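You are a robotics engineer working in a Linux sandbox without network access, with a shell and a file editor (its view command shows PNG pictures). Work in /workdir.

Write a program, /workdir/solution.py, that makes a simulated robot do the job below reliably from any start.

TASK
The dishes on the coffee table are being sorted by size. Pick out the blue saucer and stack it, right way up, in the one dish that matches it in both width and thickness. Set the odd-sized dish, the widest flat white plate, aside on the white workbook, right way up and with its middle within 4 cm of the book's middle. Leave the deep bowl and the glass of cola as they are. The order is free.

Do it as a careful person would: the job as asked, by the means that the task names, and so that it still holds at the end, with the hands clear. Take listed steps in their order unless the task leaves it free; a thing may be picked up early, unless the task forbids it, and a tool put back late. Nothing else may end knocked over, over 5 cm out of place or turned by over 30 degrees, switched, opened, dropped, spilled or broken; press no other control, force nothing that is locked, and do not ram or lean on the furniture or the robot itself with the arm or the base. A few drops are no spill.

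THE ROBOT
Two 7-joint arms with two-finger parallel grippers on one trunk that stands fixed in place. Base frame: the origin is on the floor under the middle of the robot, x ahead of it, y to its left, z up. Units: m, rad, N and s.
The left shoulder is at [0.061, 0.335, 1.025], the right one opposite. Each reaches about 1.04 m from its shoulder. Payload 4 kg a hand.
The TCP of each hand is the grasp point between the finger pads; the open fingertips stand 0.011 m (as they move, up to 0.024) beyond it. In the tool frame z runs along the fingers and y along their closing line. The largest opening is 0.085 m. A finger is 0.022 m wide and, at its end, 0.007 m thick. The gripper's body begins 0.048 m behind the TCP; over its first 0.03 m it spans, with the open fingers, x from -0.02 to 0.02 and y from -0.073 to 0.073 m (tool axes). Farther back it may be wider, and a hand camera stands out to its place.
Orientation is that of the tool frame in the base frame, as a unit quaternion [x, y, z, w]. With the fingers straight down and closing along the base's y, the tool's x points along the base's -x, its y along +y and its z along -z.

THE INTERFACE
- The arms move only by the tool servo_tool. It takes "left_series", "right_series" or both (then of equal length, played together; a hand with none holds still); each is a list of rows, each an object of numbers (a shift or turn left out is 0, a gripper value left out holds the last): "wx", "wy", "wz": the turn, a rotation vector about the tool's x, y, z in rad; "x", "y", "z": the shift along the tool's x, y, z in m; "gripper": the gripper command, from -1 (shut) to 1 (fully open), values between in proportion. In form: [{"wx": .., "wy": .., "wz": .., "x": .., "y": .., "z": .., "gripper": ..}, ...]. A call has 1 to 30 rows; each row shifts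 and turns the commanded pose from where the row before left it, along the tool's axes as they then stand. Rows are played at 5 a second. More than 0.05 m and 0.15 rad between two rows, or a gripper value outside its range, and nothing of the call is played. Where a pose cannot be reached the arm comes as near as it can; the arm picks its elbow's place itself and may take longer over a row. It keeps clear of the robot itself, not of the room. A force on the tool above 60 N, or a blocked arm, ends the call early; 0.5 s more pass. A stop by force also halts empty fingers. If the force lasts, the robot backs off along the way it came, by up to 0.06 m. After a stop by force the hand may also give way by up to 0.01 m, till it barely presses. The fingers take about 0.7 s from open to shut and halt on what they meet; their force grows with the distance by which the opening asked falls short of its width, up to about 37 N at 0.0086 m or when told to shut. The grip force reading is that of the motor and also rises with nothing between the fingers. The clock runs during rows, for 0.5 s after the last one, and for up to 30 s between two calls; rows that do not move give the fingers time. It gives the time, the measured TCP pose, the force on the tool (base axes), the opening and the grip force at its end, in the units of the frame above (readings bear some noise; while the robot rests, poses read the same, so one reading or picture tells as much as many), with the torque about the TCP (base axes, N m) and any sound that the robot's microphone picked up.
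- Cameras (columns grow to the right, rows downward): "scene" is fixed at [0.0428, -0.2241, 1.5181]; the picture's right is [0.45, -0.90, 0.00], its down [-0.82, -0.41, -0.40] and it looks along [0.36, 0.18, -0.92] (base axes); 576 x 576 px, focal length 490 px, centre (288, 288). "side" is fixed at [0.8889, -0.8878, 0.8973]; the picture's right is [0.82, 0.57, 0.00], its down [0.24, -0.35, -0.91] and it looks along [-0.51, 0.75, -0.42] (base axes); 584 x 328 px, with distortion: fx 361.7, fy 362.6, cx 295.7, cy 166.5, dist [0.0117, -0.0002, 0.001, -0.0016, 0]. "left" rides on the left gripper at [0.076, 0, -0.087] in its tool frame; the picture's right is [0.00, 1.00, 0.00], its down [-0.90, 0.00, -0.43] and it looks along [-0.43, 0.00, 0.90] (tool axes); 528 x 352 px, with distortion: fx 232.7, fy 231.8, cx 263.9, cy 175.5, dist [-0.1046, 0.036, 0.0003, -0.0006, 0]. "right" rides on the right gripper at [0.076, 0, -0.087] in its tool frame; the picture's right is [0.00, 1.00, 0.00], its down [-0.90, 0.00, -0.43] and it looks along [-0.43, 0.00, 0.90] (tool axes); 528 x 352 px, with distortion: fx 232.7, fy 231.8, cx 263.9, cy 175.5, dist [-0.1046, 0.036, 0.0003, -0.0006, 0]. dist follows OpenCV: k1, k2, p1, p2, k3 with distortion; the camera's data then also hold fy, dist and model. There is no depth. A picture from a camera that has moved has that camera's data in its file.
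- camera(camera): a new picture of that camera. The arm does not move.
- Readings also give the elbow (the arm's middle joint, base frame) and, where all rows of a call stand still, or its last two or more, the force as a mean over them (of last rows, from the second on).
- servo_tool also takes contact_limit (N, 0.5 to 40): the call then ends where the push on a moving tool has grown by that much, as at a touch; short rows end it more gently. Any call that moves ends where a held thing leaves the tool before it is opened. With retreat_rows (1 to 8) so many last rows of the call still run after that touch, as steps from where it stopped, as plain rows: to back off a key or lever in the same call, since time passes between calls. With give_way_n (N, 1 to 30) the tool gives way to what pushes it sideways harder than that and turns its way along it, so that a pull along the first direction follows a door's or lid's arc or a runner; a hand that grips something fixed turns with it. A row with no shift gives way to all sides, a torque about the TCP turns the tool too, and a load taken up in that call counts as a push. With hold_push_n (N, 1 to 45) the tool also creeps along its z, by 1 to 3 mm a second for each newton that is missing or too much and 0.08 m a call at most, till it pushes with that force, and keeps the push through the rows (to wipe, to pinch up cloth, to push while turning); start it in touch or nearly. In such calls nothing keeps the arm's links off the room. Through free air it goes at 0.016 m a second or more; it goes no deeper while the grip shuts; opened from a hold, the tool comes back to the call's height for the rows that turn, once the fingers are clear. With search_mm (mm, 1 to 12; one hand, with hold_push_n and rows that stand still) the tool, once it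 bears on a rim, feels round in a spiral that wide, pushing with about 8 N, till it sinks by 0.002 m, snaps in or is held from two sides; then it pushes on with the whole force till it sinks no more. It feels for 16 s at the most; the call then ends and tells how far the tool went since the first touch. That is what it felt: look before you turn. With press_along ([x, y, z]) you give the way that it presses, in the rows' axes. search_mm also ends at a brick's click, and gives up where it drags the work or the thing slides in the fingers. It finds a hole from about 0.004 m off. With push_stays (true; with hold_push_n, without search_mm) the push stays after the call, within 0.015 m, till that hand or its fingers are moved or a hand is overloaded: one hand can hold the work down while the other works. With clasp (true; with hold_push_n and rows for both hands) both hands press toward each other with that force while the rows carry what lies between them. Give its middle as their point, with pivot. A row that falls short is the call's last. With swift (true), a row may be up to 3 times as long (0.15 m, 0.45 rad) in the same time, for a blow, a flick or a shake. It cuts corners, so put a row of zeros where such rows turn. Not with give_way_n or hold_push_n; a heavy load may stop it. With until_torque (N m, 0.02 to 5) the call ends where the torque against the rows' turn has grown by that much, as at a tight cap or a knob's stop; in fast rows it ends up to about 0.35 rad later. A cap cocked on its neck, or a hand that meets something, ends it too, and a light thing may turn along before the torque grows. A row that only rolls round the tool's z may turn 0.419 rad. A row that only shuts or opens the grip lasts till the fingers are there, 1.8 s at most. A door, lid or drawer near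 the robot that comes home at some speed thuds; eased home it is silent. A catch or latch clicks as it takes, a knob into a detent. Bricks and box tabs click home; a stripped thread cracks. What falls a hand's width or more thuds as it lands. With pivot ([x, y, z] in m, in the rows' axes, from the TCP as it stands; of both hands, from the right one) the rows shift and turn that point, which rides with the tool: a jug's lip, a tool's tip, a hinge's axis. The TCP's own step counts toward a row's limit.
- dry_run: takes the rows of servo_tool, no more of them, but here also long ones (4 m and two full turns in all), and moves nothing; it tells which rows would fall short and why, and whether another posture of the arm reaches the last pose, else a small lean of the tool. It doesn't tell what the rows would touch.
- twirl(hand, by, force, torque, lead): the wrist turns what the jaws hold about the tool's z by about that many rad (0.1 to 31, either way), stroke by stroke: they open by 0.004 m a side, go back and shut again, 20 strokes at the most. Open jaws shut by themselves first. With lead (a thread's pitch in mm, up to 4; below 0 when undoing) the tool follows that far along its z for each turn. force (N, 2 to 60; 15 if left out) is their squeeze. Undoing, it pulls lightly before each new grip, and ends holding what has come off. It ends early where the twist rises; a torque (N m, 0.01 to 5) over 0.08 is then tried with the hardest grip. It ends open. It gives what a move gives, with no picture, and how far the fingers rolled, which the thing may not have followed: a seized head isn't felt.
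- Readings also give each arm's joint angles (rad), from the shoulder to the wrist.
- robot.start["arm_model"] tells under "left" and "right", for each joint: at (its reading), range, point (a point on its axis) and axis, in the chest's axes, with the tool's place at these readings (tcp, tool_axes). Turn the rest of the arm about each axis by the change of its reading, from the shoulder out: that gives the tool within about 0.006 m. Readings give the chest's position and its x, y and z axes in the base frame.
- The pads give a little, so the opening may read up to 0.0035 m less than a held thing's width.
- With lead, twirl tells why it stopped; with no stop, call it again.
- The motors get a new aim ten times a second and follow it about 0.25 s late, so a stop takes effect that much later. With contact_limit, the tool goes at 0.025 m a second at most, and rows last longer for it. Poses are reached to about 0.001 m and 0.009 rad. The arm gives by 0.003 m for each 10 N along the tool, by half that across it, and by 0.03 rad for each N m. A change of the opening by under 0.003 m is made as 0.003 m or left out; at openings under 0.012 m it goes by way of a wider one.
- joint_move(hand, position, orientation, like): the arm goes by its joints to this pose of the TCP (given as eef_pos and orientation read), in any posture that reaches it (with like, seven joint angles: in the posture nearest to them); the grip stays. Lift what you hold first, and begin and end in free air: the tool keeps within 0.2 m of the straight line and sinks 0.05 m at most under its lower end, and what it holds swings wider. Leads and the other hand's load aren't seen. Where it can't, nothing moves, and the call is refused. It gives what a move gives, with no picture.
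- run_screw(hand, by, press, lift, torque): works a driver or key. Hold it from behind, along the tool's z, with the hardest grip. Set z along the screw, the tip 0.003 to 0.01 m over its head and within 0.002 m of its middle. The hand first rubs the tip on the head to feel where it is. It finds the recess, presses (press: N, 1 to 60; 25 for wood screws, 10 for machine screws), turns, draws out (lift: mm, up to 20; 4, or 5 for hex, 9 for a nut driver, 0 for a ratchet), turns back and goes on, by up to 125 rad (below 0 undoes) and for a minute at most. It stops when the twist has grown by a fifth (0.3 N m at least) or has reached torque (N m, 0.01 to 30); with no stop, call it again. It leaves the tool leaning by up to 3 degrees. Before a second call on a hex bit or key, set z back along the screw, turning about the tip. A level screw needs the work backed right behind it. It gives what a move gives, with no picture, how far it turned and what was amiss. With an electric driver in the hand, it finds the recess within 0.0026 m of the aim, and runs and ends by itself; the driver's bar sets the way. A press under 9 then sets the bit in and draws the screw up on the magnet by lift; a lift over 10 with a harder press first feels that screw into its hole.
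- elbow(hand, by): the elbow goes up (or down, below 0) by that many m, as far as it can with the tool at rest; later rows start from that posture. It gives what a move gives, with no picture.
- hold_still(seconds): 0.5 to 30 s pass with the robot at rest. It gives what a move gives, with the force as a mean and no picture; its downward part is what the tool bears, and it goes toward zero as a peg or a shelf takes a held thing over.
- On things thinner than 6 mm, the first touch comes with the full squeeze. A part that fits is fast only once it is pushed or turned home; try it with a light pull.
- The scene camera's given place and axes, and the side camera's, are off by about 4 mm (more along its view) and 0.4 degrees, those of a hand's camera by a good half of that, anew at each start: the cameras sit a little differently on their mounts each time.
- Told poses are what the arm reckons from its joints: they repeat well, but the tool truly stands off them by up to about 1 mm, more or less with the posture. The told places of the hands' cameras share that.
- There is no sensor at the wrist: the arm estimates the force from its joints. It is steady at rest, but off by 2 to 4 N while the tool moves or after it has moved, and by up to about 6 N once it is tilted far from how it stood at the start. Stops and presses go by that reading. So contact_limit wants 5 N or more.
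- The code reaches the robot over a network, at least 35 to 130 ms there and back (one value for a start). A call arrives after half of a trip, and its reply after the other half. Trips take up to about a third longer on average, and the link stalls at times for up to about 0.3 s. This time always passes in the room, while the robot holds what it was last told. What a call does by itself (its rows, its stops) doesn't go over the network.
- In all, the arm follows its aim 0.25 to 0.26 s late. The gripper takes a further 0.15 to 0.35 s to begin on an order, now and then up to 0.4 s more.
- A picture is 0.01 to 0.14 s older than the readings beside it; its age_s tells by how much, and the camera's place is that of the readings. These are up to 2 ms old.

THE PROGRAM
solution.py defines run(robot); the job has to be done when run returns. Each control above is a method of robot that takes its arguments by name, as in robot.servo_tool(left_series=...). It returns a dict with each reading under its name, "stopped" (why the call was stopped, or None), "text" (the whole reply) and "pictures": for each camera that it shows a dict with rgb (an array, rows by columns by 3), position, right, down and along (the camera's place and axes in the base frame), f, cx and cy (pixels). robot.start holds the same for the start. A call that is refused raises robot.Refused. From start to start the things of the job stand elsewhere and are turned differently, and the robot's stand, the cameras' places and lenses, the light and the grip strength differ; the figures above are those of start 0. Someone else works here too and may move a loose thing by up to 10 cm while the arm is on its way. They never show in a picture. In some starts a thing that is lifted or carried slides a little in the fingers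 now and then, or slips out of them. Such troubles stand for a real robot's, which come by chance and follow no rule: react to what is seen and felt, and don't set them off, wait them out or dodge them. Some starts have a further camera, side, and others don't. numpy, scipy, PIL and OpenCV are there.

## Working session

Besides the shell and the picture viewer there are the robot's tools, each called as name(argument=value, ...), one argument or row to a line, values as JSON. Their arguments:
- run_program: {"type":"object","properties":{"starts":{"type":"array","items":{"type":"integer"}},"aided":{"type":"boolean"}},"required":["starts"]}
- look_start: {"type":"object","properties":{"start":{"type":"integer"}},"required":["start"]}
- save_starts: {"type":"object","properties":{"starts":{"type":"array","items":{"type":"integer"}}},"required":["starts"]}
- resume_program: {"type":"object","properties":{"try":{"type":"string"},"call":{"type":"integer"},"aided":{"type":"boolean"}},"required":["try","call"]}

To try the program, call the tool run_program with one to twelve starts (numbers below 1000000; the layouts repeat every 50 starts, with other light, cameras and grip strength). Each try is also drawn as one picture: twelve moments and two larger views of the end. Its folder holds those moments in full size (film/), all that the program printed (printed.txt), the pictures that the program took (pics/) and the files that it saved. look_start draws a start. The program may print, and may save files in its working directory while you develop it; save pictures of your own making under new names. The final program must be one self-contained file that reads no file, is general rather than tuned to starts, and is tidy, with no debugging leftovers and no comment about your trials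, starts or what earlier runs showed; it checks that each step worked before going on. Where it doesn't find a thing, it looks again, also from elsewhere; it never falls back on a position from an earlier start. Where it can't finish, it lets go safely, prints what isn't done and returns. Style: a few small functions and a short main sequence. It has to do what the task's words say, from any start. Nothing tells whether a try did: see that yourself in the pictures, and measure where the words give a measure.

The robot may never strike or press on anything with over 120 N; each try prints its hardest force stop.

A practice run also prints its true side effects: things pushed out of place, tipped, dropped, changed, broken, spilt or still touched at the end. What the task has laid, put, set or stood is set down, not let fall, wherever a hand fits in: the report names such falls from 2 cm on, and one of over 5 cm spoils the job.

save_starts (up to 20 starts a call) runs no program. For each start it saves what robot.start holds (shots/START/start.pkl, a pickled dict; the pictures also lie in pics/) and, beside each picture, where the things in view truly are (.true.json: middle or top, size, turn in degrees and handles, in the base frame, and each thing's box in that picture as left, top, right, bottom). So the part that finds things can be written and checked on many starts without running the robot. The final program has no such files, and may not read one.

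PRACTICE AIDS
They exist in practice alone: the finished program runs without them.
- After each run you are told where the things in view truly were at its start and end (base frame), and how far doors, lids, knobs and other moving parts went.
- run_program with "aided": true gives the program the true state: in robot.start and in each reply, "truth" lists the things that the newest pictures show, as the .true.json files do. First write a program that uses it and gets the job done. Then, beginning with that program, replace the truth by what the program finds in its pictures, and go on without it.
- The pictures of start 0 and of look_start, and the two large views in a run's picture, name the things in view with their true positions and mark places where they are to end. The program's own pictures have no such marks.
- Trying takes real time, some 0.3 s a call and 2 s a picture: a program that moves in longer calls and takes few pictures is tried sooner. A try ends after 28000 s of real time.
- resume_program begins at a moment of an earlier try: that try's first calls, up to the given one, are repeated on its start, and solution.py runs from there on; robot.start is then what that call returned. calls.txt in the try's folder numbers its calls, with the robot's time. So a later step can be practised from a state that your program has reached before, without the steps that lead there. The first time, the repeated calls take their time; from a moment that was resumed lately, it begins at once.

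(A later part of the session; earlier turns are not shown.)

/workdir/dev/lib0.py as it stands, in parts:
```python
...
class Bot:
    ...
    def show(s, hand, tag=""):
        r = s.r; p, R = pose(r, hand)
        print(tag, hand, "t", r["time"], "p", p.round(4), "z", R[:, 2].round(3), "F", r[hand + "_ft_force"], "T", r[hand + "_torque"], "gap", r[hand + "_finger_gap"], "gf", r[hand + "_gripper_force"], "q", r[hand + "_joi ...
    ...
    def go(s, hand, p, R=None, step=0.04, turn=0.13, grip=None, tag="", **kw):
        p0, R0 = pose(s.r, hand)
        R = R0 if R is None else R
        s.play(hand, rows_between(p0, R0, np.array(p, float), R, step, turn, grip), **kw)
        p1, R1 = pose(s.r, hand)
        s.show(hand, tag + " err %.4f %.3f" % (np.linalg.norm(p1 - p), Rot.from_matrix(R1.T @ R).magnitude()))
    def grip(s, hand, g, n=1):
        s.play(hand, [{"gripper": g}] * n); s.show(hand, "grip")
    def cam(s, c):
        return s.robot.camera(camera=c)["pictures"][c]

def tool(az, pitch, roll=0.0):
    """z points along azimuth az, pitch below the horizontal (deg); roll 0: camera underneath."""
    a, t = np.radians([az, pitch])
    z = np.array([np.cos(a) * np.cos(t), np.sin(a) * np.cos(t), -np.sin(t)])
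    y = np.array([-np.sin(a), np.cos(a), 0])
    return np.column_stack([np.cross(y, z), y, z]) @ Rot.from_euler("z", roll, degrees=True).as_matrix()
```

View /workdir/runs/003_start23/film.png

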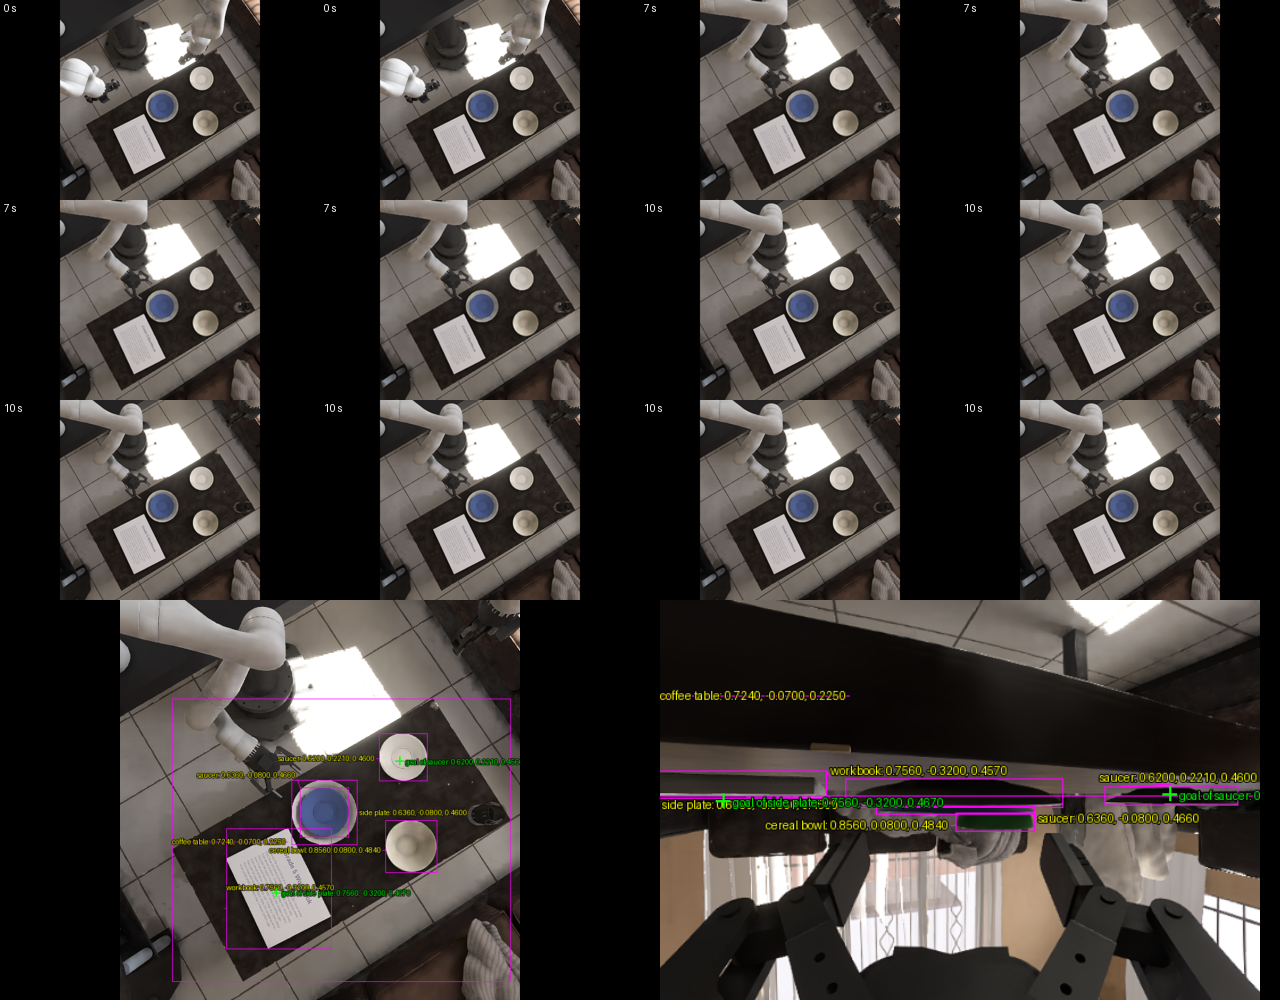

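```bash
cd /workdir; python3 -c "
import cv2,numpy as np
ims=[]
for n in ('006','009','012','015'):
    im=cv2.imread(f'runs/003_start23/pics/{n}_right.png')[::-1,::-1]
    y0={'006':160,'009':150,'012':140,'015':130}[n]
    im=(255*(im/255.)**0.55).astype('uint8')
    ims.append(cv2.resize(im[y0:y0+(130 if n=='006' else 90),:400],None,fx=4,fy=4,interpolation=cv2.INTER_CUBIC))
cv2.imwrite('/tmp/a.png',np.vstack(ims))
"; cat runs/003_start23/pics/01[25]_right.json
```

```text
{"position": [0.4096, -0.1641, 0.4779], "right": [-0.349, 0.9371, 0.0033], "down": [-0.0081, -0.0065, 1.0], "along": [0.937, 0.349, 0.0098], "f": 232.7, "cx": 263.9, "cy": 175.5, "fy": 231.8, "dist": [-0.1046, 0.036, 0.0003, -0.0006, 0], "model": "radial", "age_s": 0.029}{"position": [0.401, -0.1667, 0.4646], "right": [-0.3485, 0.9373, -0.0017], "down": [-0.0038, 0.0005, 1.0], "along": [0.9373, 0.3485, 0.0034], "f": 232.7, "cx": 263.9, "cy": 175.5, "fy": 231.8, "dist": [-0.1046, 0.036, 0.0003, -0.0006, 0], "model": "radial", "age_s": 0.042}
```

View /tmp/a.png

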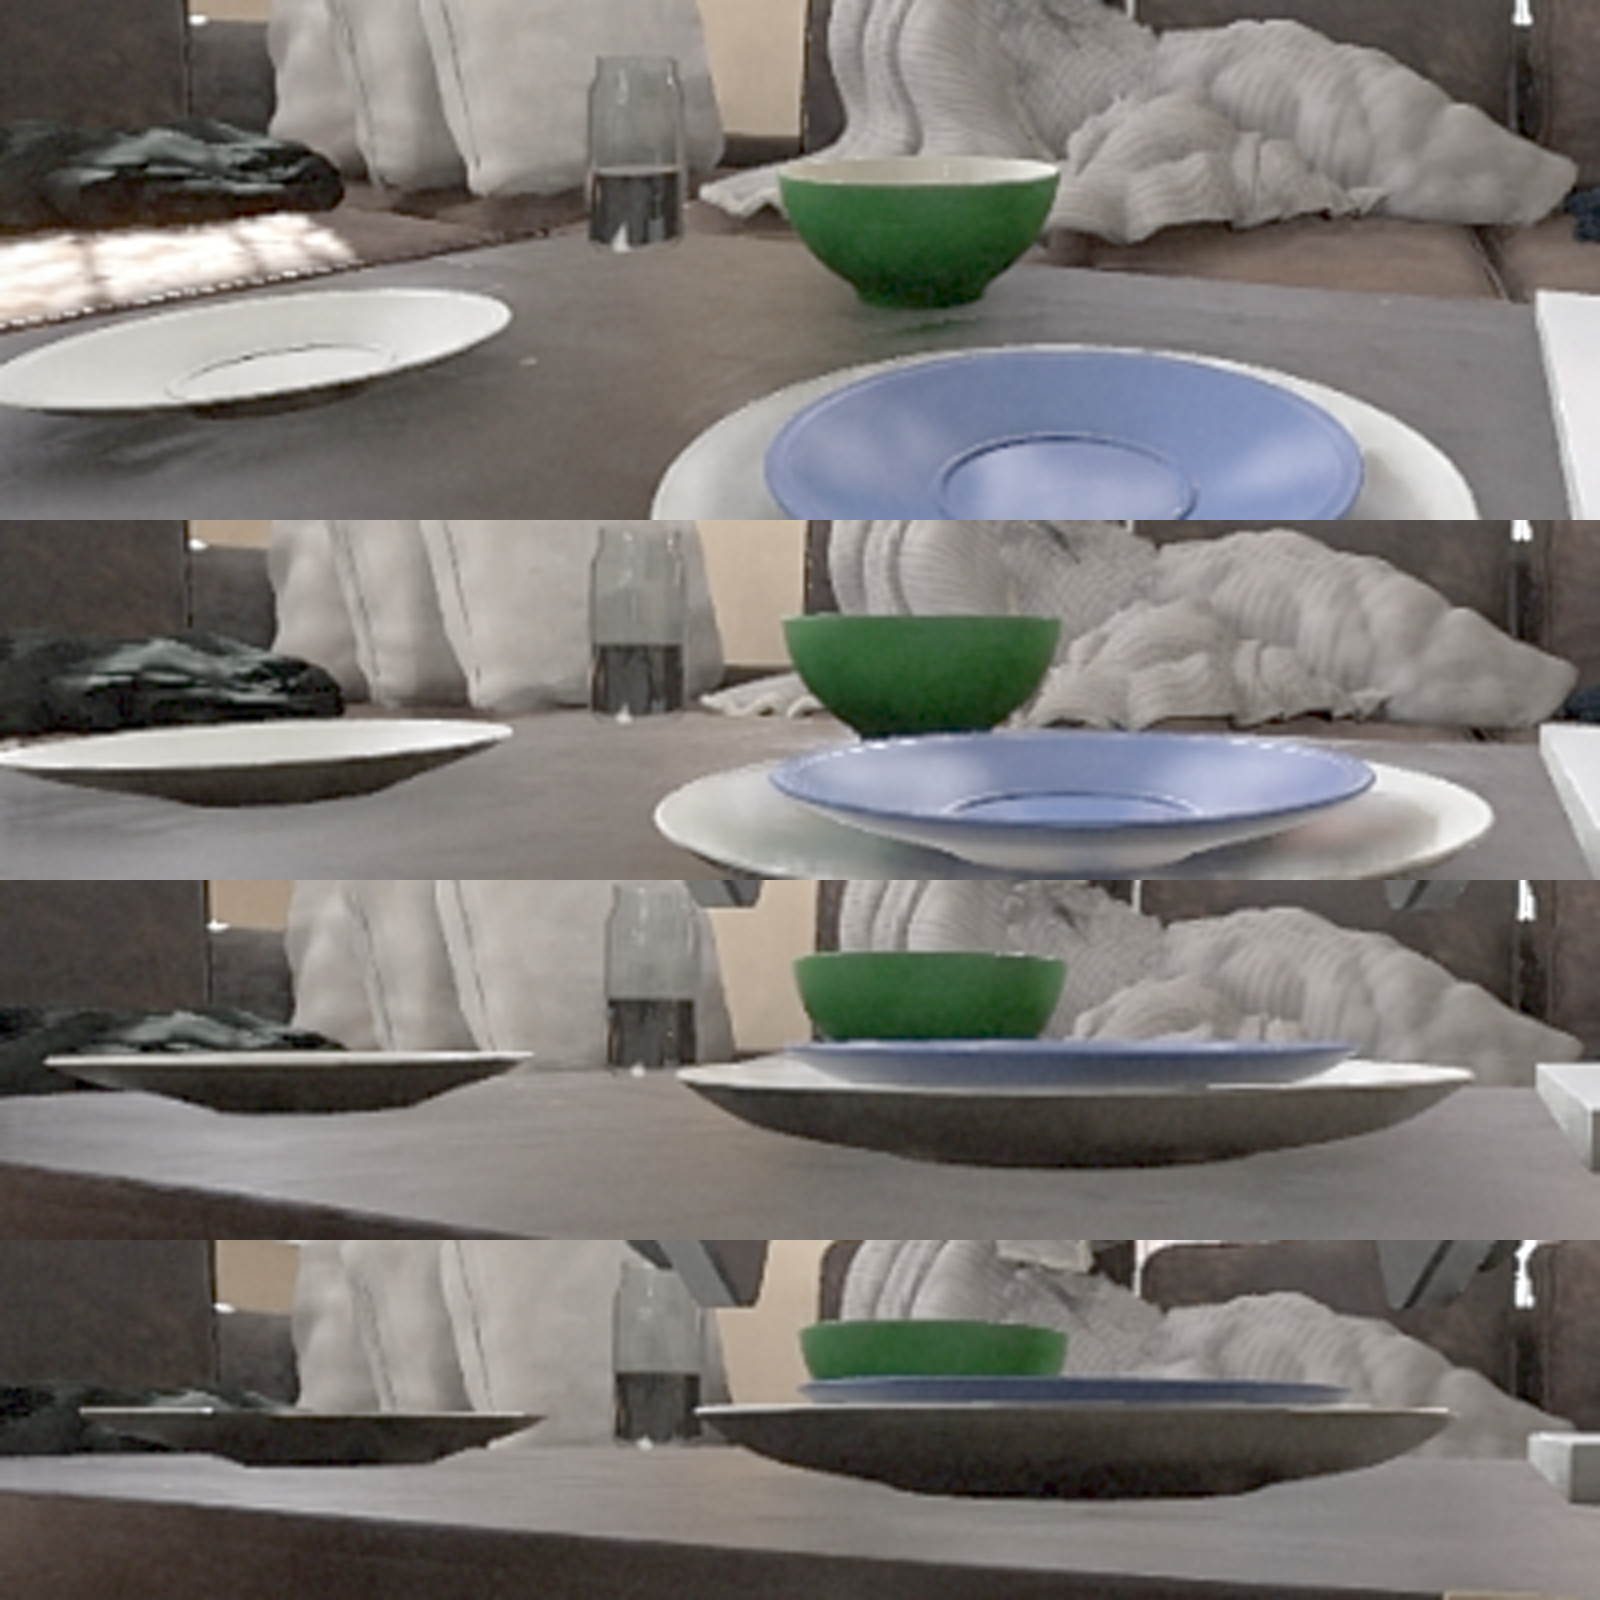

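```bash
cd /workdir; cat >> dev/lib0.py <<'EOF'

def things(b):
    for t in b.r.get("truth", []):
        if "centre" in t and t["name"] in ("saucer", "side plate"):
            print("      ", t["name"], t["centre"], "tilt", t["tilt"], t["foot_top_z"], t["yaw"])

def gcmd(gap):
    return gap / 0.0425 - 1
EOF
cat > dev/e2.py <<'EOF'
def run(robot):
    b = Bot(robot)
    c = np.array([0.636, -0.08, 0])
    th = 40; az = -90
    R = tool(az, th, -90)
    z = R[:, 2]; u = np.array([z[0], z[1], 0]); u /= np.linalg.norm(u)
    up = np.cross(np.cross(z, [0, 0, 1]), z); up /= np.linalg.norm(up)
    rim = c - 0.075 * u + [0, 0, 0.4735]
    gap = 0.022; depth = 0.014; under = 0.002
    tcp = rim + z * (depth - 0.024) + up * (gap / 2 - under)
    b.go("left", tcp - 0.05 * z + [0, 0, 0.1], R, grip=gcmd(gap))
    b.go("right", [0.5, -0.1, 0.7], tool(20, 60))
    b.go("right", [0.53, -0.03, 0.62], tool(15, 25))
    b.go("right", [0.53, -0.0, 0.52], tool(10, 25))
    b.go("left", tcp - 0.04 * z, R)
    b.cam("right"); b.cam("left"); things(b)
    b.go("left", tcp, R, step=0.005, contact_limit=6)
    b.cam("right"); b.cam("left"); things(b)
    b.grip("left", -1)
    b.cam("right"); b.cam("left"); things(b)
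    for h in (0.02, 0.04, 0.07):
        b.go("left", tcp + [0, 0, h], R, step=0.005)
        b.cam("right"); b.cam("left"); things(b)
    b.r = robot.hold_still(seconds=5); b.show("left")
    b.cam("right"); things(b)
EOF
cat dev/lib0.py dev/e2.py > solution.py
```

```text
(no output)
```

run_program(
  starts=[23],
  aided=true,
)

```text
start 23: the program ran to its end; ended at 26 s after 24 calls; force stops 0; side effects: saucer is still touched; picture: runs/004_start23/film.png
truly, at the start (base frame, m): saucer middle [0.636, -0.08, 0.466], turned -90.0 degrees; saucer top [0.62, 0.221, 0.456], turned -31.0 degrees; side plate middle [0.636, -0.08, 0.46], turned -90.0 degrees; workbook middle [0.756, -0.32, 0.457], turned -5.0 degrees; saucer middle [0.62, 0.221, 0.46], turned -31.0 degrees; cereal bowl middle [0.856, 0.08, 0.484], turned -90.0 degrees; coffee table middle [0.724, -0.07, 0.225], turned -92.0 degrees; glass middle [0.897, 0.321, 0.515], turned -90.0 degrees
truly, at the end (base frame, m): saucer middle [0.637, -0.079, 0.512], turned -90.0 degrees; saucer top [0.62, 0.221, 0.456], turned -31.0 degrees; side plate middle [0.636, -0.08, 0.46], turned -90.0 degrees; workbook middle [0.756, -0.32, 0.457], turned -5.0 degrees; coffee table middle [0.724, -0.07, 0.225], turned -92.0 degrees; saucer middle [0.62, 0.221, 0.46], turned -31.0 degrees; cereal bowl middle [0.856, 0.08, 0.484], turned -90.0 degrees; glass middle [0.897, 0.321, 0.515], turned -90.0 degrees
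] tilt 0 [0.45, 0.47] -31.0
 err 0.0042 0.003 left t 13.4 p [ 0.6353 -0.0021  0.4908] z [-0.001 -0.768 -0.641] F [2.4, -0.5, 1.0] T [-0.3, 0.13, -0.31] gap 0.0217 gf 0.0 q [-0.218, 2.115, -1.485, 0.81, 0.939, 0.78, 3.061] stopped in row 9 (left hand): the force on the tool changed by as much as was asked; the commanded pose now lies on the row's line, as far along as the tool got
       saucer [0.636, -0.08, 0.466] tilt 0 [0.456, 0.476] -90.0
       side plate [0.636, -0.08, 0.46] tilt 0 [0.45, 0.47] -90.0
       saucer [0.62, 0.221, 0.46] tilt 0 [0.45, 0.47] -31.0
grip left t 14.8 p [0.6357 0.     0.49  ] z [ 0.002 -0.774 -0.634] F [3.0, 1.5, 1.9] T [-0.51, 0.2, -0.39] gap 0.0046 gf 27.7 q [-0.222, 2.122, -1.494, 0.803, 0.932, 0.785, 3.077] None
       saucer [0.636, -0.082, 0.467] tilt 2 [0.454, 0.481] -90.0
       side plate [0.636, -0.08, 0.46] tilt 0 [0.45, 0.47] -90.0
       saucer [0.62, 0.221, 0.46] tilt 0 [0.45, 0.47] -31.0
 err 0.0011 0.005 left t 16.3 p [ 0.6356 -0.004   0.5063] z [ 0.001 -0.764 -0.645] F [1.0, -1.4, 1.4] T [-0.27, 0.07, -0.35] gap 0.0028 gf 25.6 q [-0.232, 2.084, -1.457, 0.864, 0.946, 0.763, 3.004] None
       saucer [0.636, -0.083, 0.472] tilt 12 [0.447, 0.498] -90.0
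       side plate [0.636, -0.08, 0.46] tilt 0 [0.45, 0.47] -90.0
       saucer [0.62, 0.221, 0.46] tilt 0 [0.45, 0.47] -31.0
 err 0.0016 0.011 left t 18.0 p [ 0.6362 -0.0019  0.5258] z [-0.001 -0.759 -0.651] F [1.3, 0.0, -2.5] T [0.05, 0.06, -0.28] gap 0.0021 gf 25.9 q [-0.253, 2.042, -1.429, 0.922, 0.953, 0.752, 2.943] None
       saucer [0.637, -0.076, 0.48] tilt 23 [0.441, 0.518] -90.0
       side plate [0.636, -0.08, 0.46] tilt 0 [0.45, 0.47] -90.0
       saucer [0.62, 0.221, 0.46] tilt 0 [0.45, 0.47] -31.0
 err 0.0014 0.005 left t 20.1 p [ 0.6362 -0.0041  0.5578] z [ 0.003 -0.768 -0.641] F [1.9, 0.4, -2.3] T [-0.06, 0.08, -0.38] gap 0.0021 gf 25.5 q [-0.279, 1.993, -1.414, 1.0, 0.949, 0.737, 2.885] None
       saucer [0.637, -0.079, 0.513] tilt 22 [0.474, 0.551] -90.0
       side plate [0.636, -0.08, 0.46] tilt 0 [0.45, 0.47] -90.0
       saucer [0.62, 0.221, 0.46] tilt 0 [0.45, 0.47] -31.0
 left t 25.8 p [ 0.636  -0.0038  0.5573] z [ 0.003 -0.77  -0.639] F [1.4, 0.4, -3.0] T [-0.09, 0.03, -0.33] gap 0.0024 gf 25.8 q [-0.281, 1.997, -1.415, 0.998, 0.949, 0.737, 2.89] None
       saucer [0.637, -0.079, 0.512] tilt 22 [0.473, 0.55] -90.0
       side plate [0.636, -0.08, 0.46] tilt 0 [0.45, 0.47] -90.0
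       saucer [0.62, 0.221, 0.46] tilt 0 [0.45, 0.47] -31.0
```

```bash
cd /workdir; cat > dev/mont.py <<'EOF'
import sys,cv2,glob,numpy as np
# mont.py glob cols scale [flip] [x0 y0 x1 y1]
fs=sorted(glob.glob(sys.argv[1])); cols=int(sys.argv[2]); sc=float(sys.argv[3]); flip=len(sys.argv)>4 and sys.argv[4]=='1'
ims=[]
for f in fs:
    im=cv2.imread(f)
    if flip: im=im[::-1,::-1]
    if len(sys.argv)>5:
        x0,y0,x1,y1=map(int,sys.argv[5:9]); im=im[y0:y1,x0:x1]
    im=(255*(im/255.)**0.65).astype('uint8')
    im=cv2.resize(im,None,fx=sc,fy=sc,interpolation=cv2.INTER_CUBIC)
    cv2.putText(im,f.split('/')[-1][:-4],(5,18),0,.6,(0,255,255),1)
    ims.append(im)
h=max(i.shape[0] for i in ims); w=max(i.shape[1] for i in ims)
ims=[cv2.copyMakeBorder(i,0,h-i.shape[0],0,w-i.shape[1],0) for i in ims]
while len(ims)%cols: ims.append(ims[0]*0)
cv2.imwrite('/tmp/a.png',np.vstack([np.hstack(ims[k:k+cols]) for k in range(0,len(ims),cols)]))
EOF
python3 dev/mont.py 'runs/004_start23/pics/0[0-9][1-9]_left.png' 3 1; cp /tmp/a.png /tmp/b.png; python3 dev/mont.py 'runs/004_start23/pics/0*_right.png' 2 2.5 1 80 100 400 260; head -12 runs/004_start23/printed.txt
```

```text
 err 0.0011 0.005 left t 2.1 p [0.6363 0.0355 0.618 ] z [-0.    -0.765 -0.644] F [1.2, 0.8, -1.2] T [-0.22, 0.09, -0.11] gap 0.022 gf 0.1 q [-0.363, 1.782, -1.192, 1.145, 0.644, 0.674, 2.951] None
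 err 0.0015 0.001 right t 4.9 p [ 0.4993 -0.101   0.6992] z [ 0.47   0.171 -0.866] F [0.6, 1.1, 1.2] T [0.05, -0.06, -0.18] gap 0.0851 gf 0.1 q [0.937, 0.991, 0.55, 2.211, 0.506, -0.567, 2.253] None
 err 0.0007 0.004 right t 6.6 p [ 0.5302 -0.0294  0.6202] z [ 0.875  0.233 -0.425] F [1.3, 1.4, 5.4] T [0.14, 0.38, -0.41] gap 0.0851 gf 0.1 q [1.566, 1.799, 0.761, 2.016, -0.522, -0.881, 1.967] None
 err 0.0019 0.006 right t 9.4 p [5.313e-01 3.000e-04 5.213e-01] z [ 0.892  0.157 -0.425] F [0.1, 0.0, 2.2] T [0.21, -0.06, -0.38] gap 0.0851 gf 0.1 q [1.375, 1.808, 0.452, 1.66, -0.911, -0.888, 2.543] None
 err 0.0011 0.004 left t 10.6 p [0.6368 0.0278 0.5133] z [-0.003 -0.768 -0.641] F [2.1, 0.6, 0.6] T [-0.13, 0.14, -0.19] gap 0.022 gf 0.1 q [-0.3, 2.049, -1.384, 0.897, 0.855, 0.77, 3.061] None
       saucer [0.636, -0.08, 0.466] tilt 0 [0.456, 0.476] -90.0
       side plate [0.636, -0.08, 0.46] tilt 0 [0.45, 0.47] -90.0
       saucer [0.62, 0.221, 0.46] tilt 0 [0.45, 0.47] -31.0
 err 0.0042 0.003 left t 13.4 p [ 0.6353 -0.0021  0.4908] z [-0.001 -0.768 -0.641] F [2.4, -0.5, 1.0] T [-0.3, 0.13, -0.31] gap 0.0217 gf 0.0 q [-0.218, 2.115, -1.485, 0.81, 0.939, 0.78, 3.061] stopped in row 9 (left hand): the force on the tool changed by as much as was asked; the commanded pose now lies on the row's line, as far along as the tool got
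       saucer [0.636, -0.08, 0.466] tilt 0 [0.456, 0.476] -90.0
       side plate [0.636, -0.08, 0.46] tilt 0 [0.45, 0.47] -90.0
       saucer [0.62, 0.221, 0.46] tilt 0 [0.45, 0.47] -31.0
```

View /tmp/a.png

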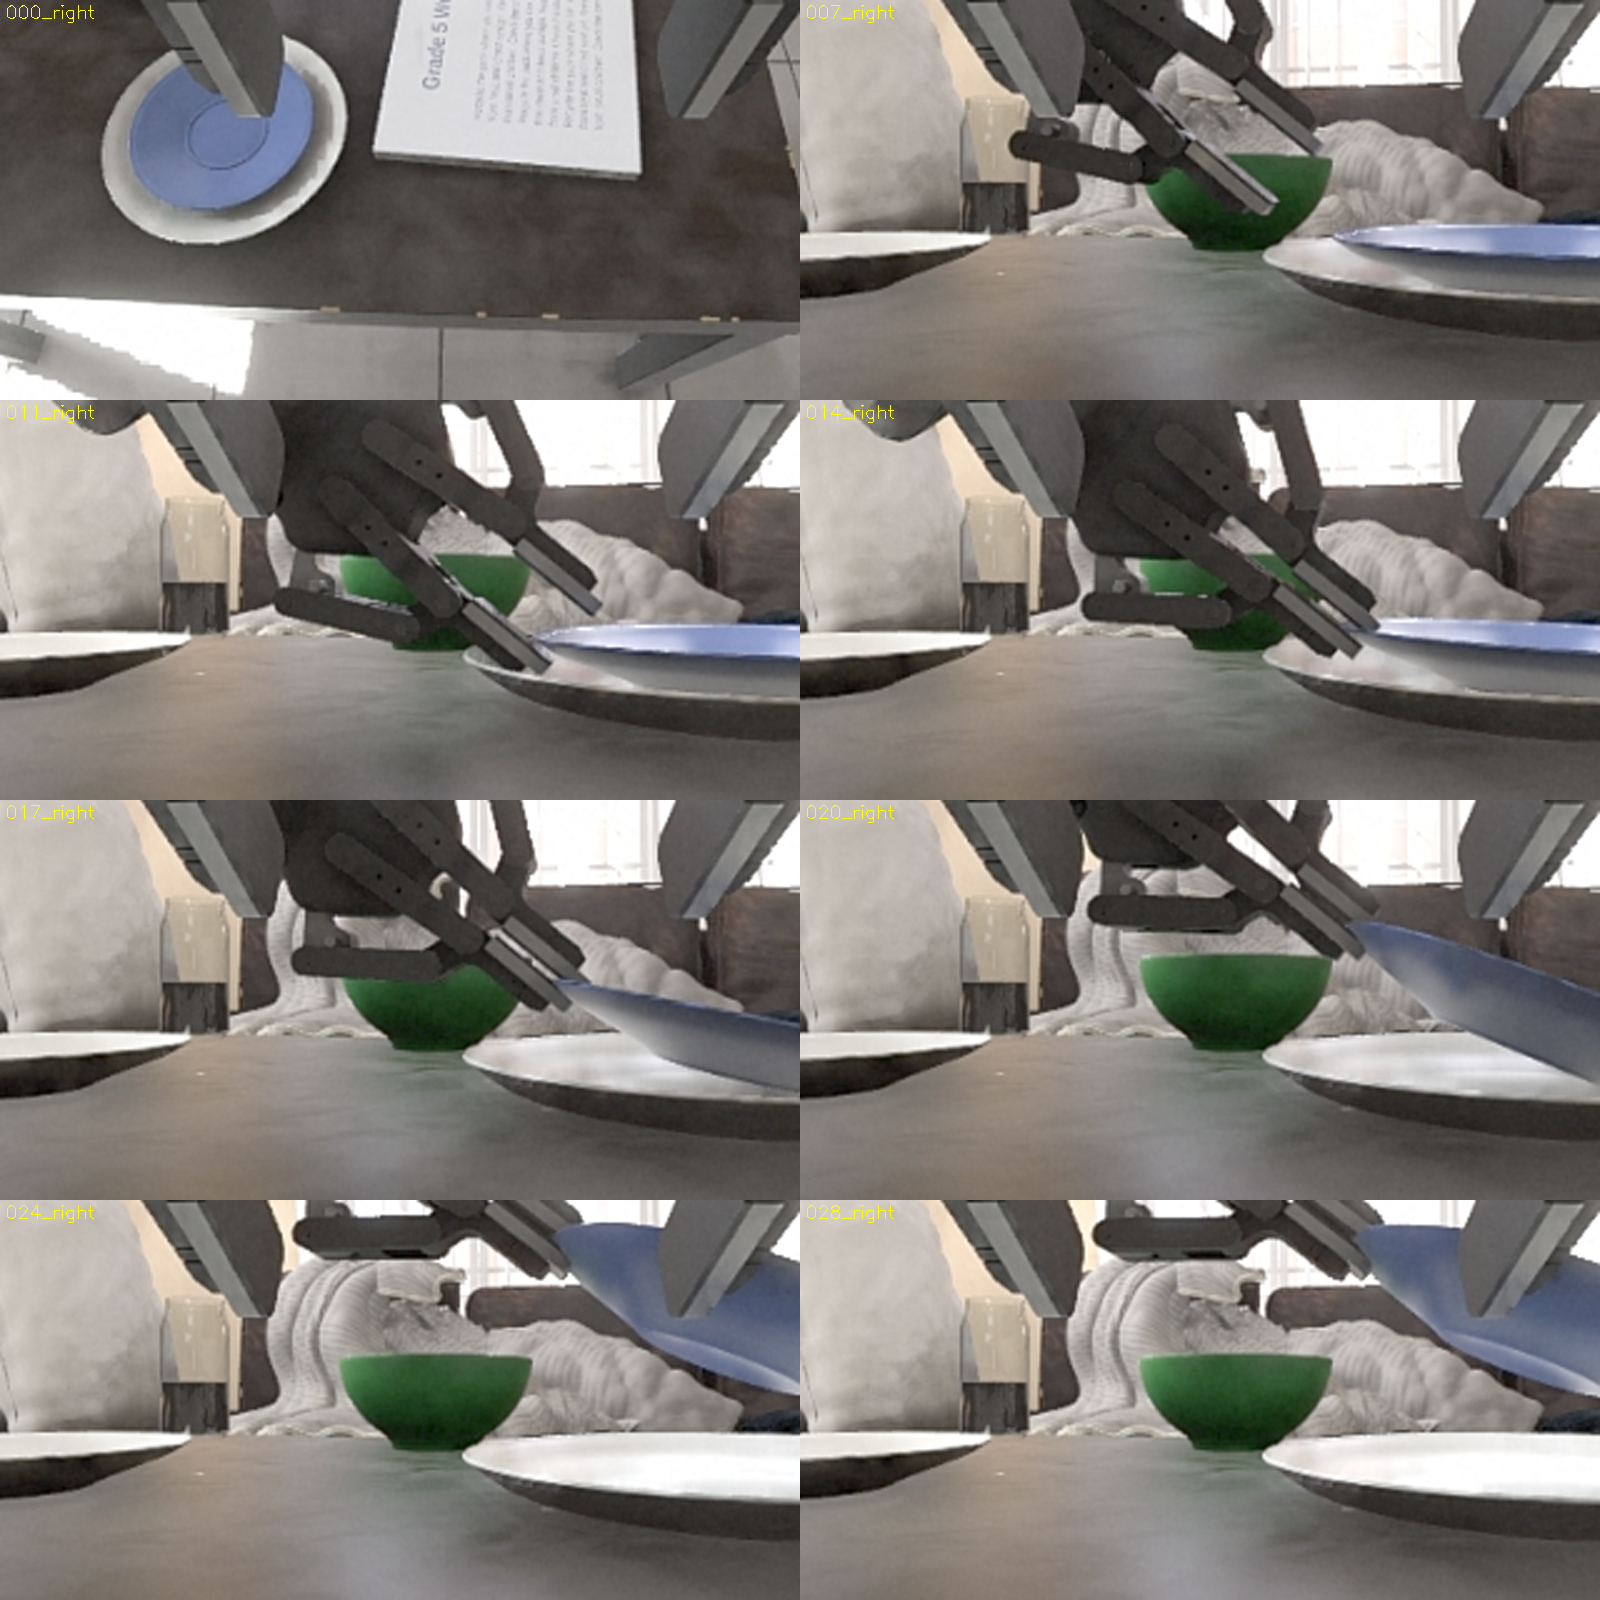

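View /tmp/b.png

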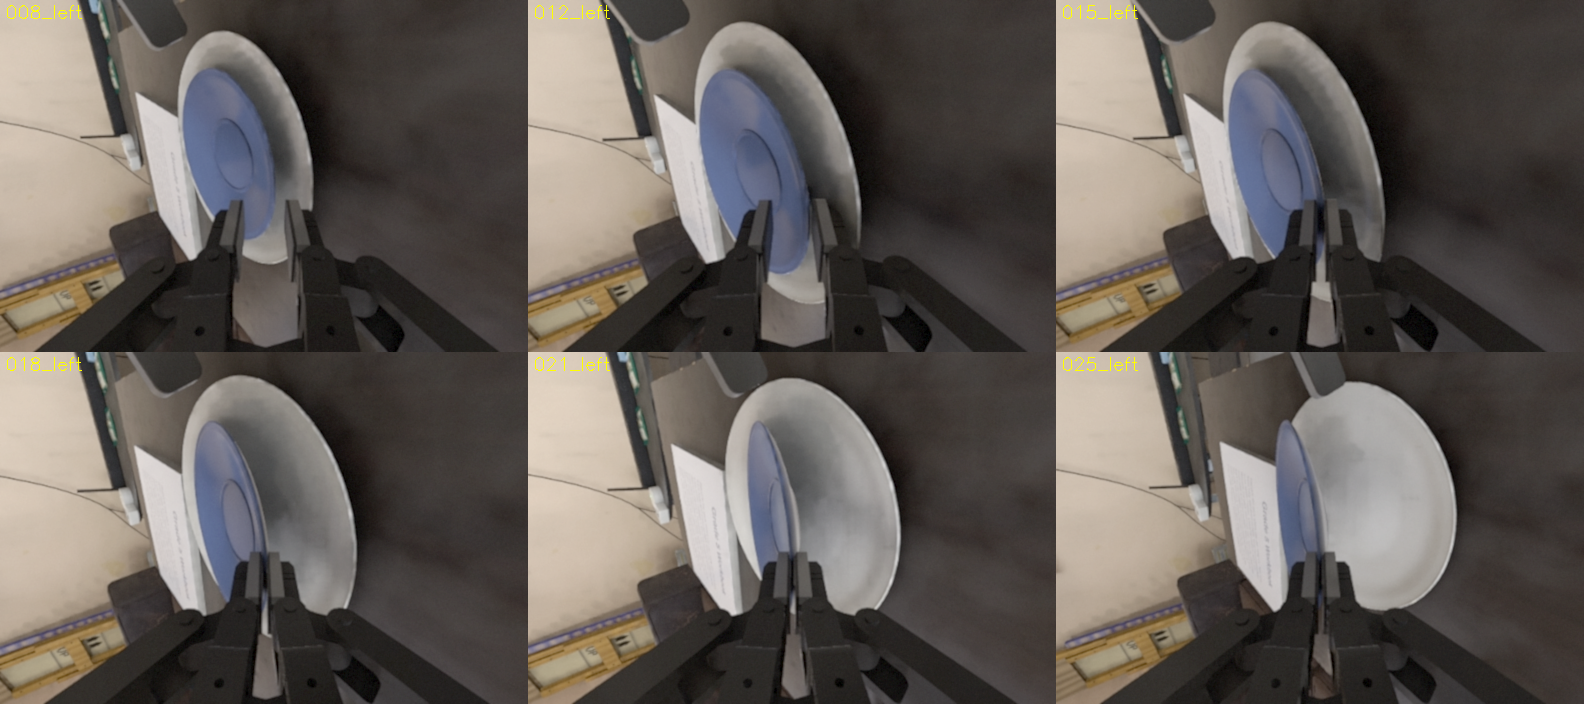

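```bash
cd /workdir; cat > dev/rect.py <<'EOF'
import cv2,json,numpy as np,sys
def load(f):
    c=json.load(open(f[:-4]+'.json')); c['rgb']=cv2.imread(f)[:,:,::-1]; return c
def proj(c,P):
    R=np.array([c['right'],c['down'],c['along']]); q=(P-np.array(c['position']))@R.T
    x,y=q[...,0]/q[...,2],q[...,1]/q[...,2]
    k1,k2,p1,p2,k3=c.get('dist',[0]*5); r=x*x+y*y; s=1+k1*r+k2*r*r+k3*r**3
    return np.stack([c['f']*(x*s+2*p1*x*y+p2*(r+2*x*x))+c['cx'],c.get('fy',c['f'])*(y*s+p1*(r+2*y*y)+2*p2*x*y)+c['cy']],-1)
def rect(c,o,a,b,ra,rb,s=8):
    A,B=np.meshgrid(np.arange(ra[0],ra[1],1/s),np.arange(rb[1],rb[0],-1/s))
    P=np.array(o)+A[...,None]*1e-3*np.array(a)+B[...,None]*1e-3*np.array(b)
    uv=proj(c,P).astype('float32')
    im=cv2.remap(np.ascontiguousarray(c['rgb'][:,:,::-1]),uv[...,0],uv[...,1],cv2.INTER_CUBIC)
    im=(255*(im/255.)**0.55).astype('uint8'); g=im.copy()
    for x in range(ra[0]//10*10,ra[1],10):
        X=int((x-ra[0])*s); cv2.line(g,(X,0),(X,9999),(0,0,255),1); cv2.putText(im,str(x),(X,12),0,.4,(0,255,255)); cv2.putText(g,str(x),(X,12),0,.4,(0,255,255))
    for y in range(rb[0]//10*10,rb[1],10):
        Y=int((rb[1]-y)*s); cv2.line(g,(0,Y),(9999,Y),(0,0,255),1); cv2.putText(im,str(y),(0,Y),0,.4,(0,255,255)); cv2.putText(g,str(y),(0,Y),0,.4,(0,255,255))
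    return cv2.addWeighted(im,.65,g,.35,0)
if __name__=='__main__':
    c=load('runs/004_start23/pics/007_right.png')
    z=np.array([0,-.768,-.641]); up=np.array([0,-.641,.768])
    a=rect(c,[0.6368-0.009,0.0278,0.5133],z,up,(-100,40),(-75,30),10)
    c=load('runs/003_start23/pics/015_right.png')
    d=np.array([.636,-.08,0])-np.array(c['position']); d[2]=0; d/=np.linalg.norm(d); t=np.array([d[1],-d[0],0])
    b=rect(c,np.array([.636,-.08,.45])-d*0.03,t,[0,0,1],(-20,120),(-5,35),10)
    cv2.imwrite('/tmp/a.png',np.vstack([a,b]))
EOF
python3 dev/rect.py
```

```text
(no output)
```

View /tmp/a.png

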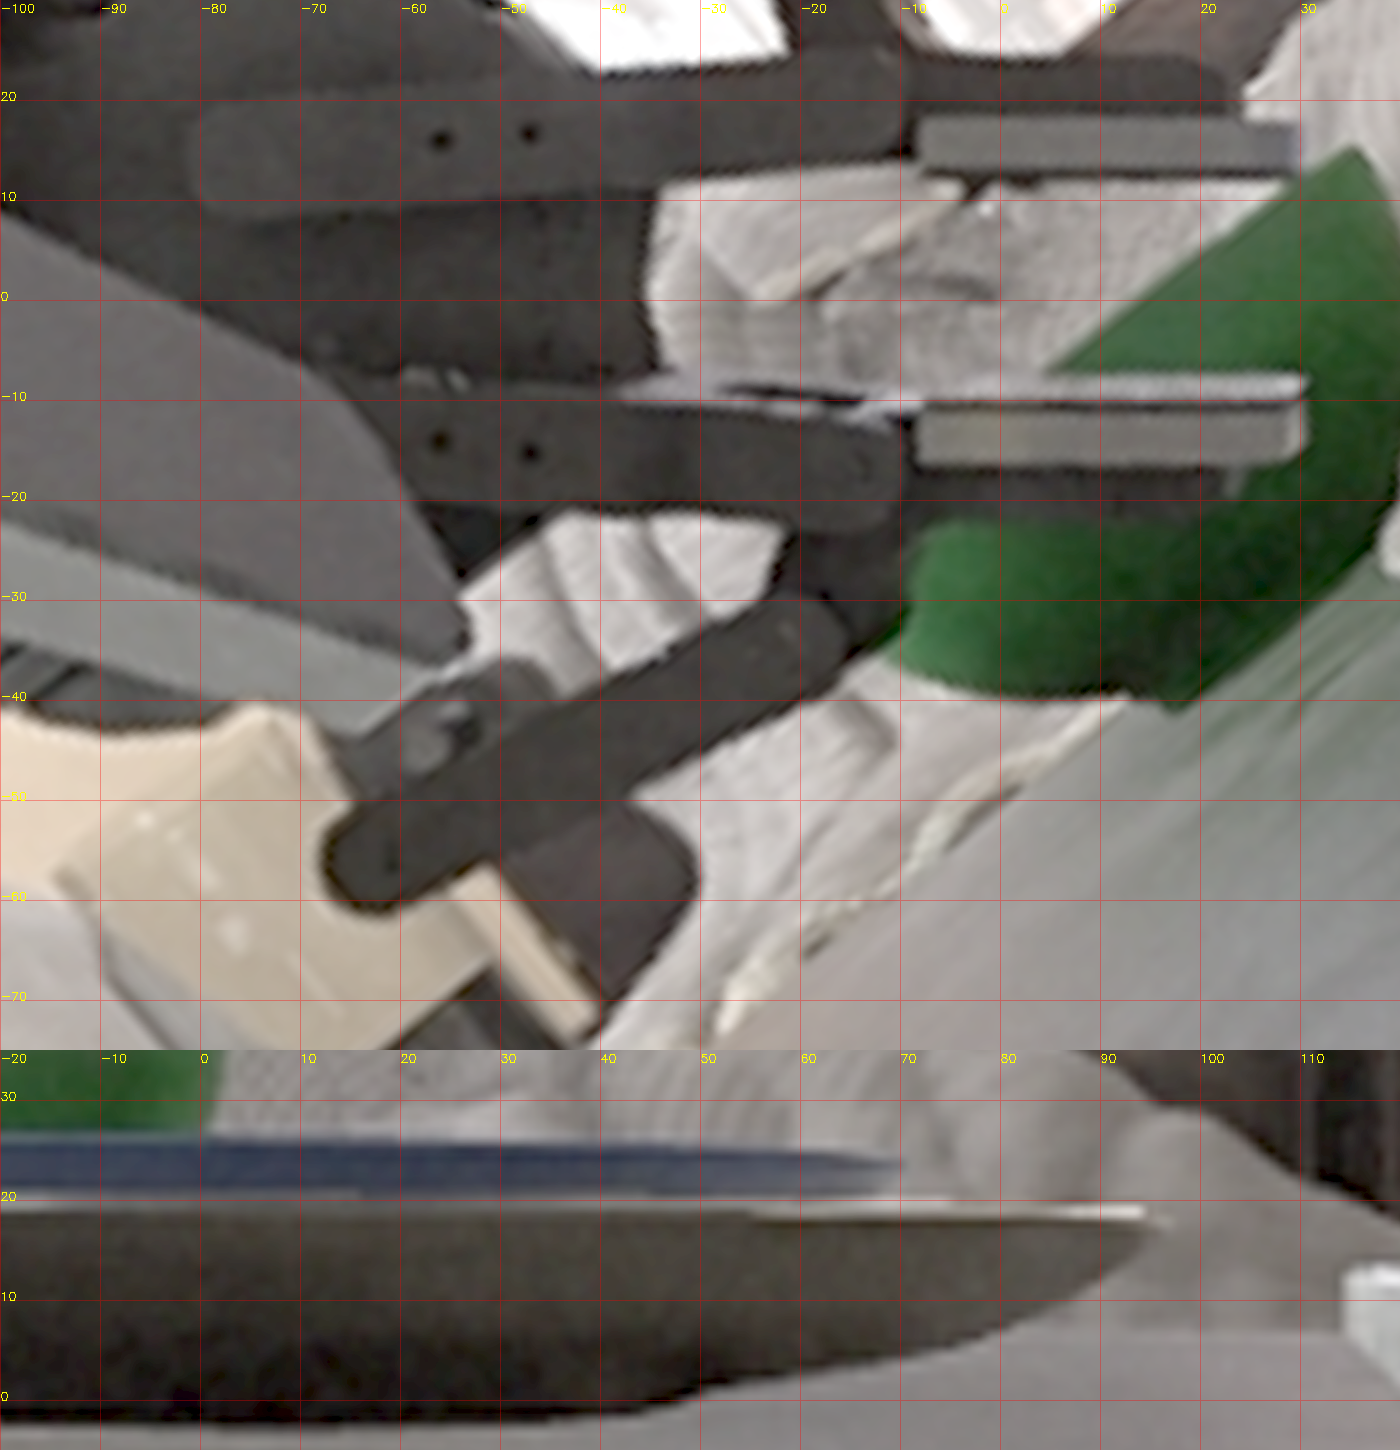

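```bash
cd /workdir; cat > dev/data.py <<'EOF'
import pickle,json,glob,numpy as np
def start(i): return pickle.load(open(f'/workdir/shots/{i}/start.pkl','rb'))
def truth(i):
    out={}
    for f in glob.glob(f'/workdir/shots/{i}/pics/*.true.json'):
        for t in json.load(open(f))['things']:
            if 'centre' in t:
                n=t['name']
                if n=='saucer': n='blue' if t['centre'][2]>0.463 else 'white'
                out[{'side plate':'plate','workbook':'book','cereal bowl':'bowl','coffee table':'table'}.get(n,n)]=t
    return out
EOF
cd dev; python3 -c "
from data import *; import cv2
for i in range(30):
    T=truth(i); t=np.array(T['table']['centre'][:2]); print(i,t,'white',(T['white']['centre'][:2]-t).round(3),'book',(T['book']['centre'][:2]-t).round(3),T['book']['yaw'], list(start(i)['pictures']))
ims=[cv2.resize((255*(start(i)['pictures']['side']['rgb'][:,:,::-1]/255.)**.5).astype('uint8'),None,fx=1.5,fy=1.5) for i in (0,2,5,8,10,4)]
cv2.imwrite('/tmp/a.png',np.vstack([np.hstack(ims[k:k+2]) for k in (0,2,4)]))
"
```

```text
0 [0.538 0.002] white [-0.146  0.258] book [-0.063 -0.358] -26.0 ['scene', 'right', 'left', 'side']
1 [0.649 0.03 ] white [-0.13   0.206] book [ 0.082 -0.372] 177.0 ['scene', 'right', 'left', 'side']
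2 [0.588 0.097] white [-0.011  0.389] book [-0.01  -0.354] -152.0 ['scene', 'right', 'left', 'side']
3 [ 0.465 -0.02 ] white [-0.116  0.327] book [ 0.078 -0.347] 120.0 ['scene', 'right', 'left', 'side']
4 [0.588 0.209] white [-0.124  0.369] book [ 0.077 -0.34 ] 76.0 ['scene', 'right', 'left', 'side']
5 [ 0.649 -0.02 ] white [-0.063  0.384] book [ 0.016 -0.308] 68.0 ['scene', 'right', 'left', 'side']
6 [0.638 0.144] white [-0.117  0.37 ] book [ 0.033 -0.339] -169.0 ['scene', 'right', 'left', 'side']
7 [ 0.578 -0.02 ] white [-0.088  0.327] book [ 0.055 -0.34 ] -5.0 ['scene', 'right', 'left', 'side']
8 [ 0.638 -0.083] white [-0.083  0.413] book [-0.059 -0.337] -176.0 ['scene', 'right', 'left', 'side']
9 [ 0.645 -0.07 ] white [-0.078  0.207] book [-0.063 -0.314] 161.0 ['scene', 'right', 'left', 'side']
10 [0.538 0.224] white [-0.139  0.209] book [-0.003 -0.359] -155.0 ['scene', 'right', 'left', 'side']
11 [ 0.647 -0.07 ] white [-0.048  0.351] book [ 0.009 -0.289] -12.0 ['scene', 'right', 'left', 'side']
12 [0.538 0.013] white [-0.115  0.381] book [-0.027 -0.273] 175.0 ['scene', 'right', 'left', 'side']
13 [ 0.619 -0.02 ] white [-0.082  0.255] book [ 0.002 -0.355] 151.0 ['scene', 'right', 'left', 'side']
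14 [0.588 0.146] white [-0.085  0.204] book [ 0.049 -0.332] 22.0 ['scene', 'right', 'left', 'side']
15 [ 0.661 -0.02 ] white [-0.091  0.27 ] book [-0.052 -0.299] 0.0 ['scene', 'right', 'left', 'side']
16 [0.538 0.048] white [-0.078  0.355] book [-0.024 -0.343] 58.0 ['scene', 'right', 'left', 'side']
17 [0.411 0.03 ] white [0.011 0.386] book [-0.066 -0.282] -173.0 ['scene', 'right', 'left', 'side']
18 [ 0.588 -0.13 ] white [-0.145  0.384] book [ 0.025 -0.332] -45.0 ['scene', 'right', 'left', 'side']
19 [ 0.426 -0.02 ] white [-0.128  0.379] book [-0.038 -0.352] 25.0 ['scene', 'right', 'left', 'side']
20 [ 0.588 -0.079] white [-0.135  0.345] book [-0.038 -0.298] -78.0 ['scene', 'right', 'left', 'side']
21 [ 0.477 -0.02 ] white [-0.052  0.393] book [ 0.071 -0.303] 75.0 ['scene', 'right', 'left', 'side']
22 [0.588 0.218] white [-0.096  0.373] book [ 0.01  -0.342] -134.0 ['scene', 'right', 'left', 'side']
23 [ 0.724 -0.07 ] white [-0.104  0.291] book [ 0.032 -0.25 ] -5.0 ['scene', 'right', 'left', 'side']Traceback (most recent call last):
  File "<string>", line 4, in <module>
    T=truth(i); t=np.array(T['table']['centre'][:2]); print(i,t,'white',(T['white']['centre'][:2]-t).round(3),'book',(T['book']['centre'][:2]-t).round(3),T['book']['yaw'], list(start(i)['pictures']))
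                           ~^^^^^^^^^
KeyError: 'table'
```

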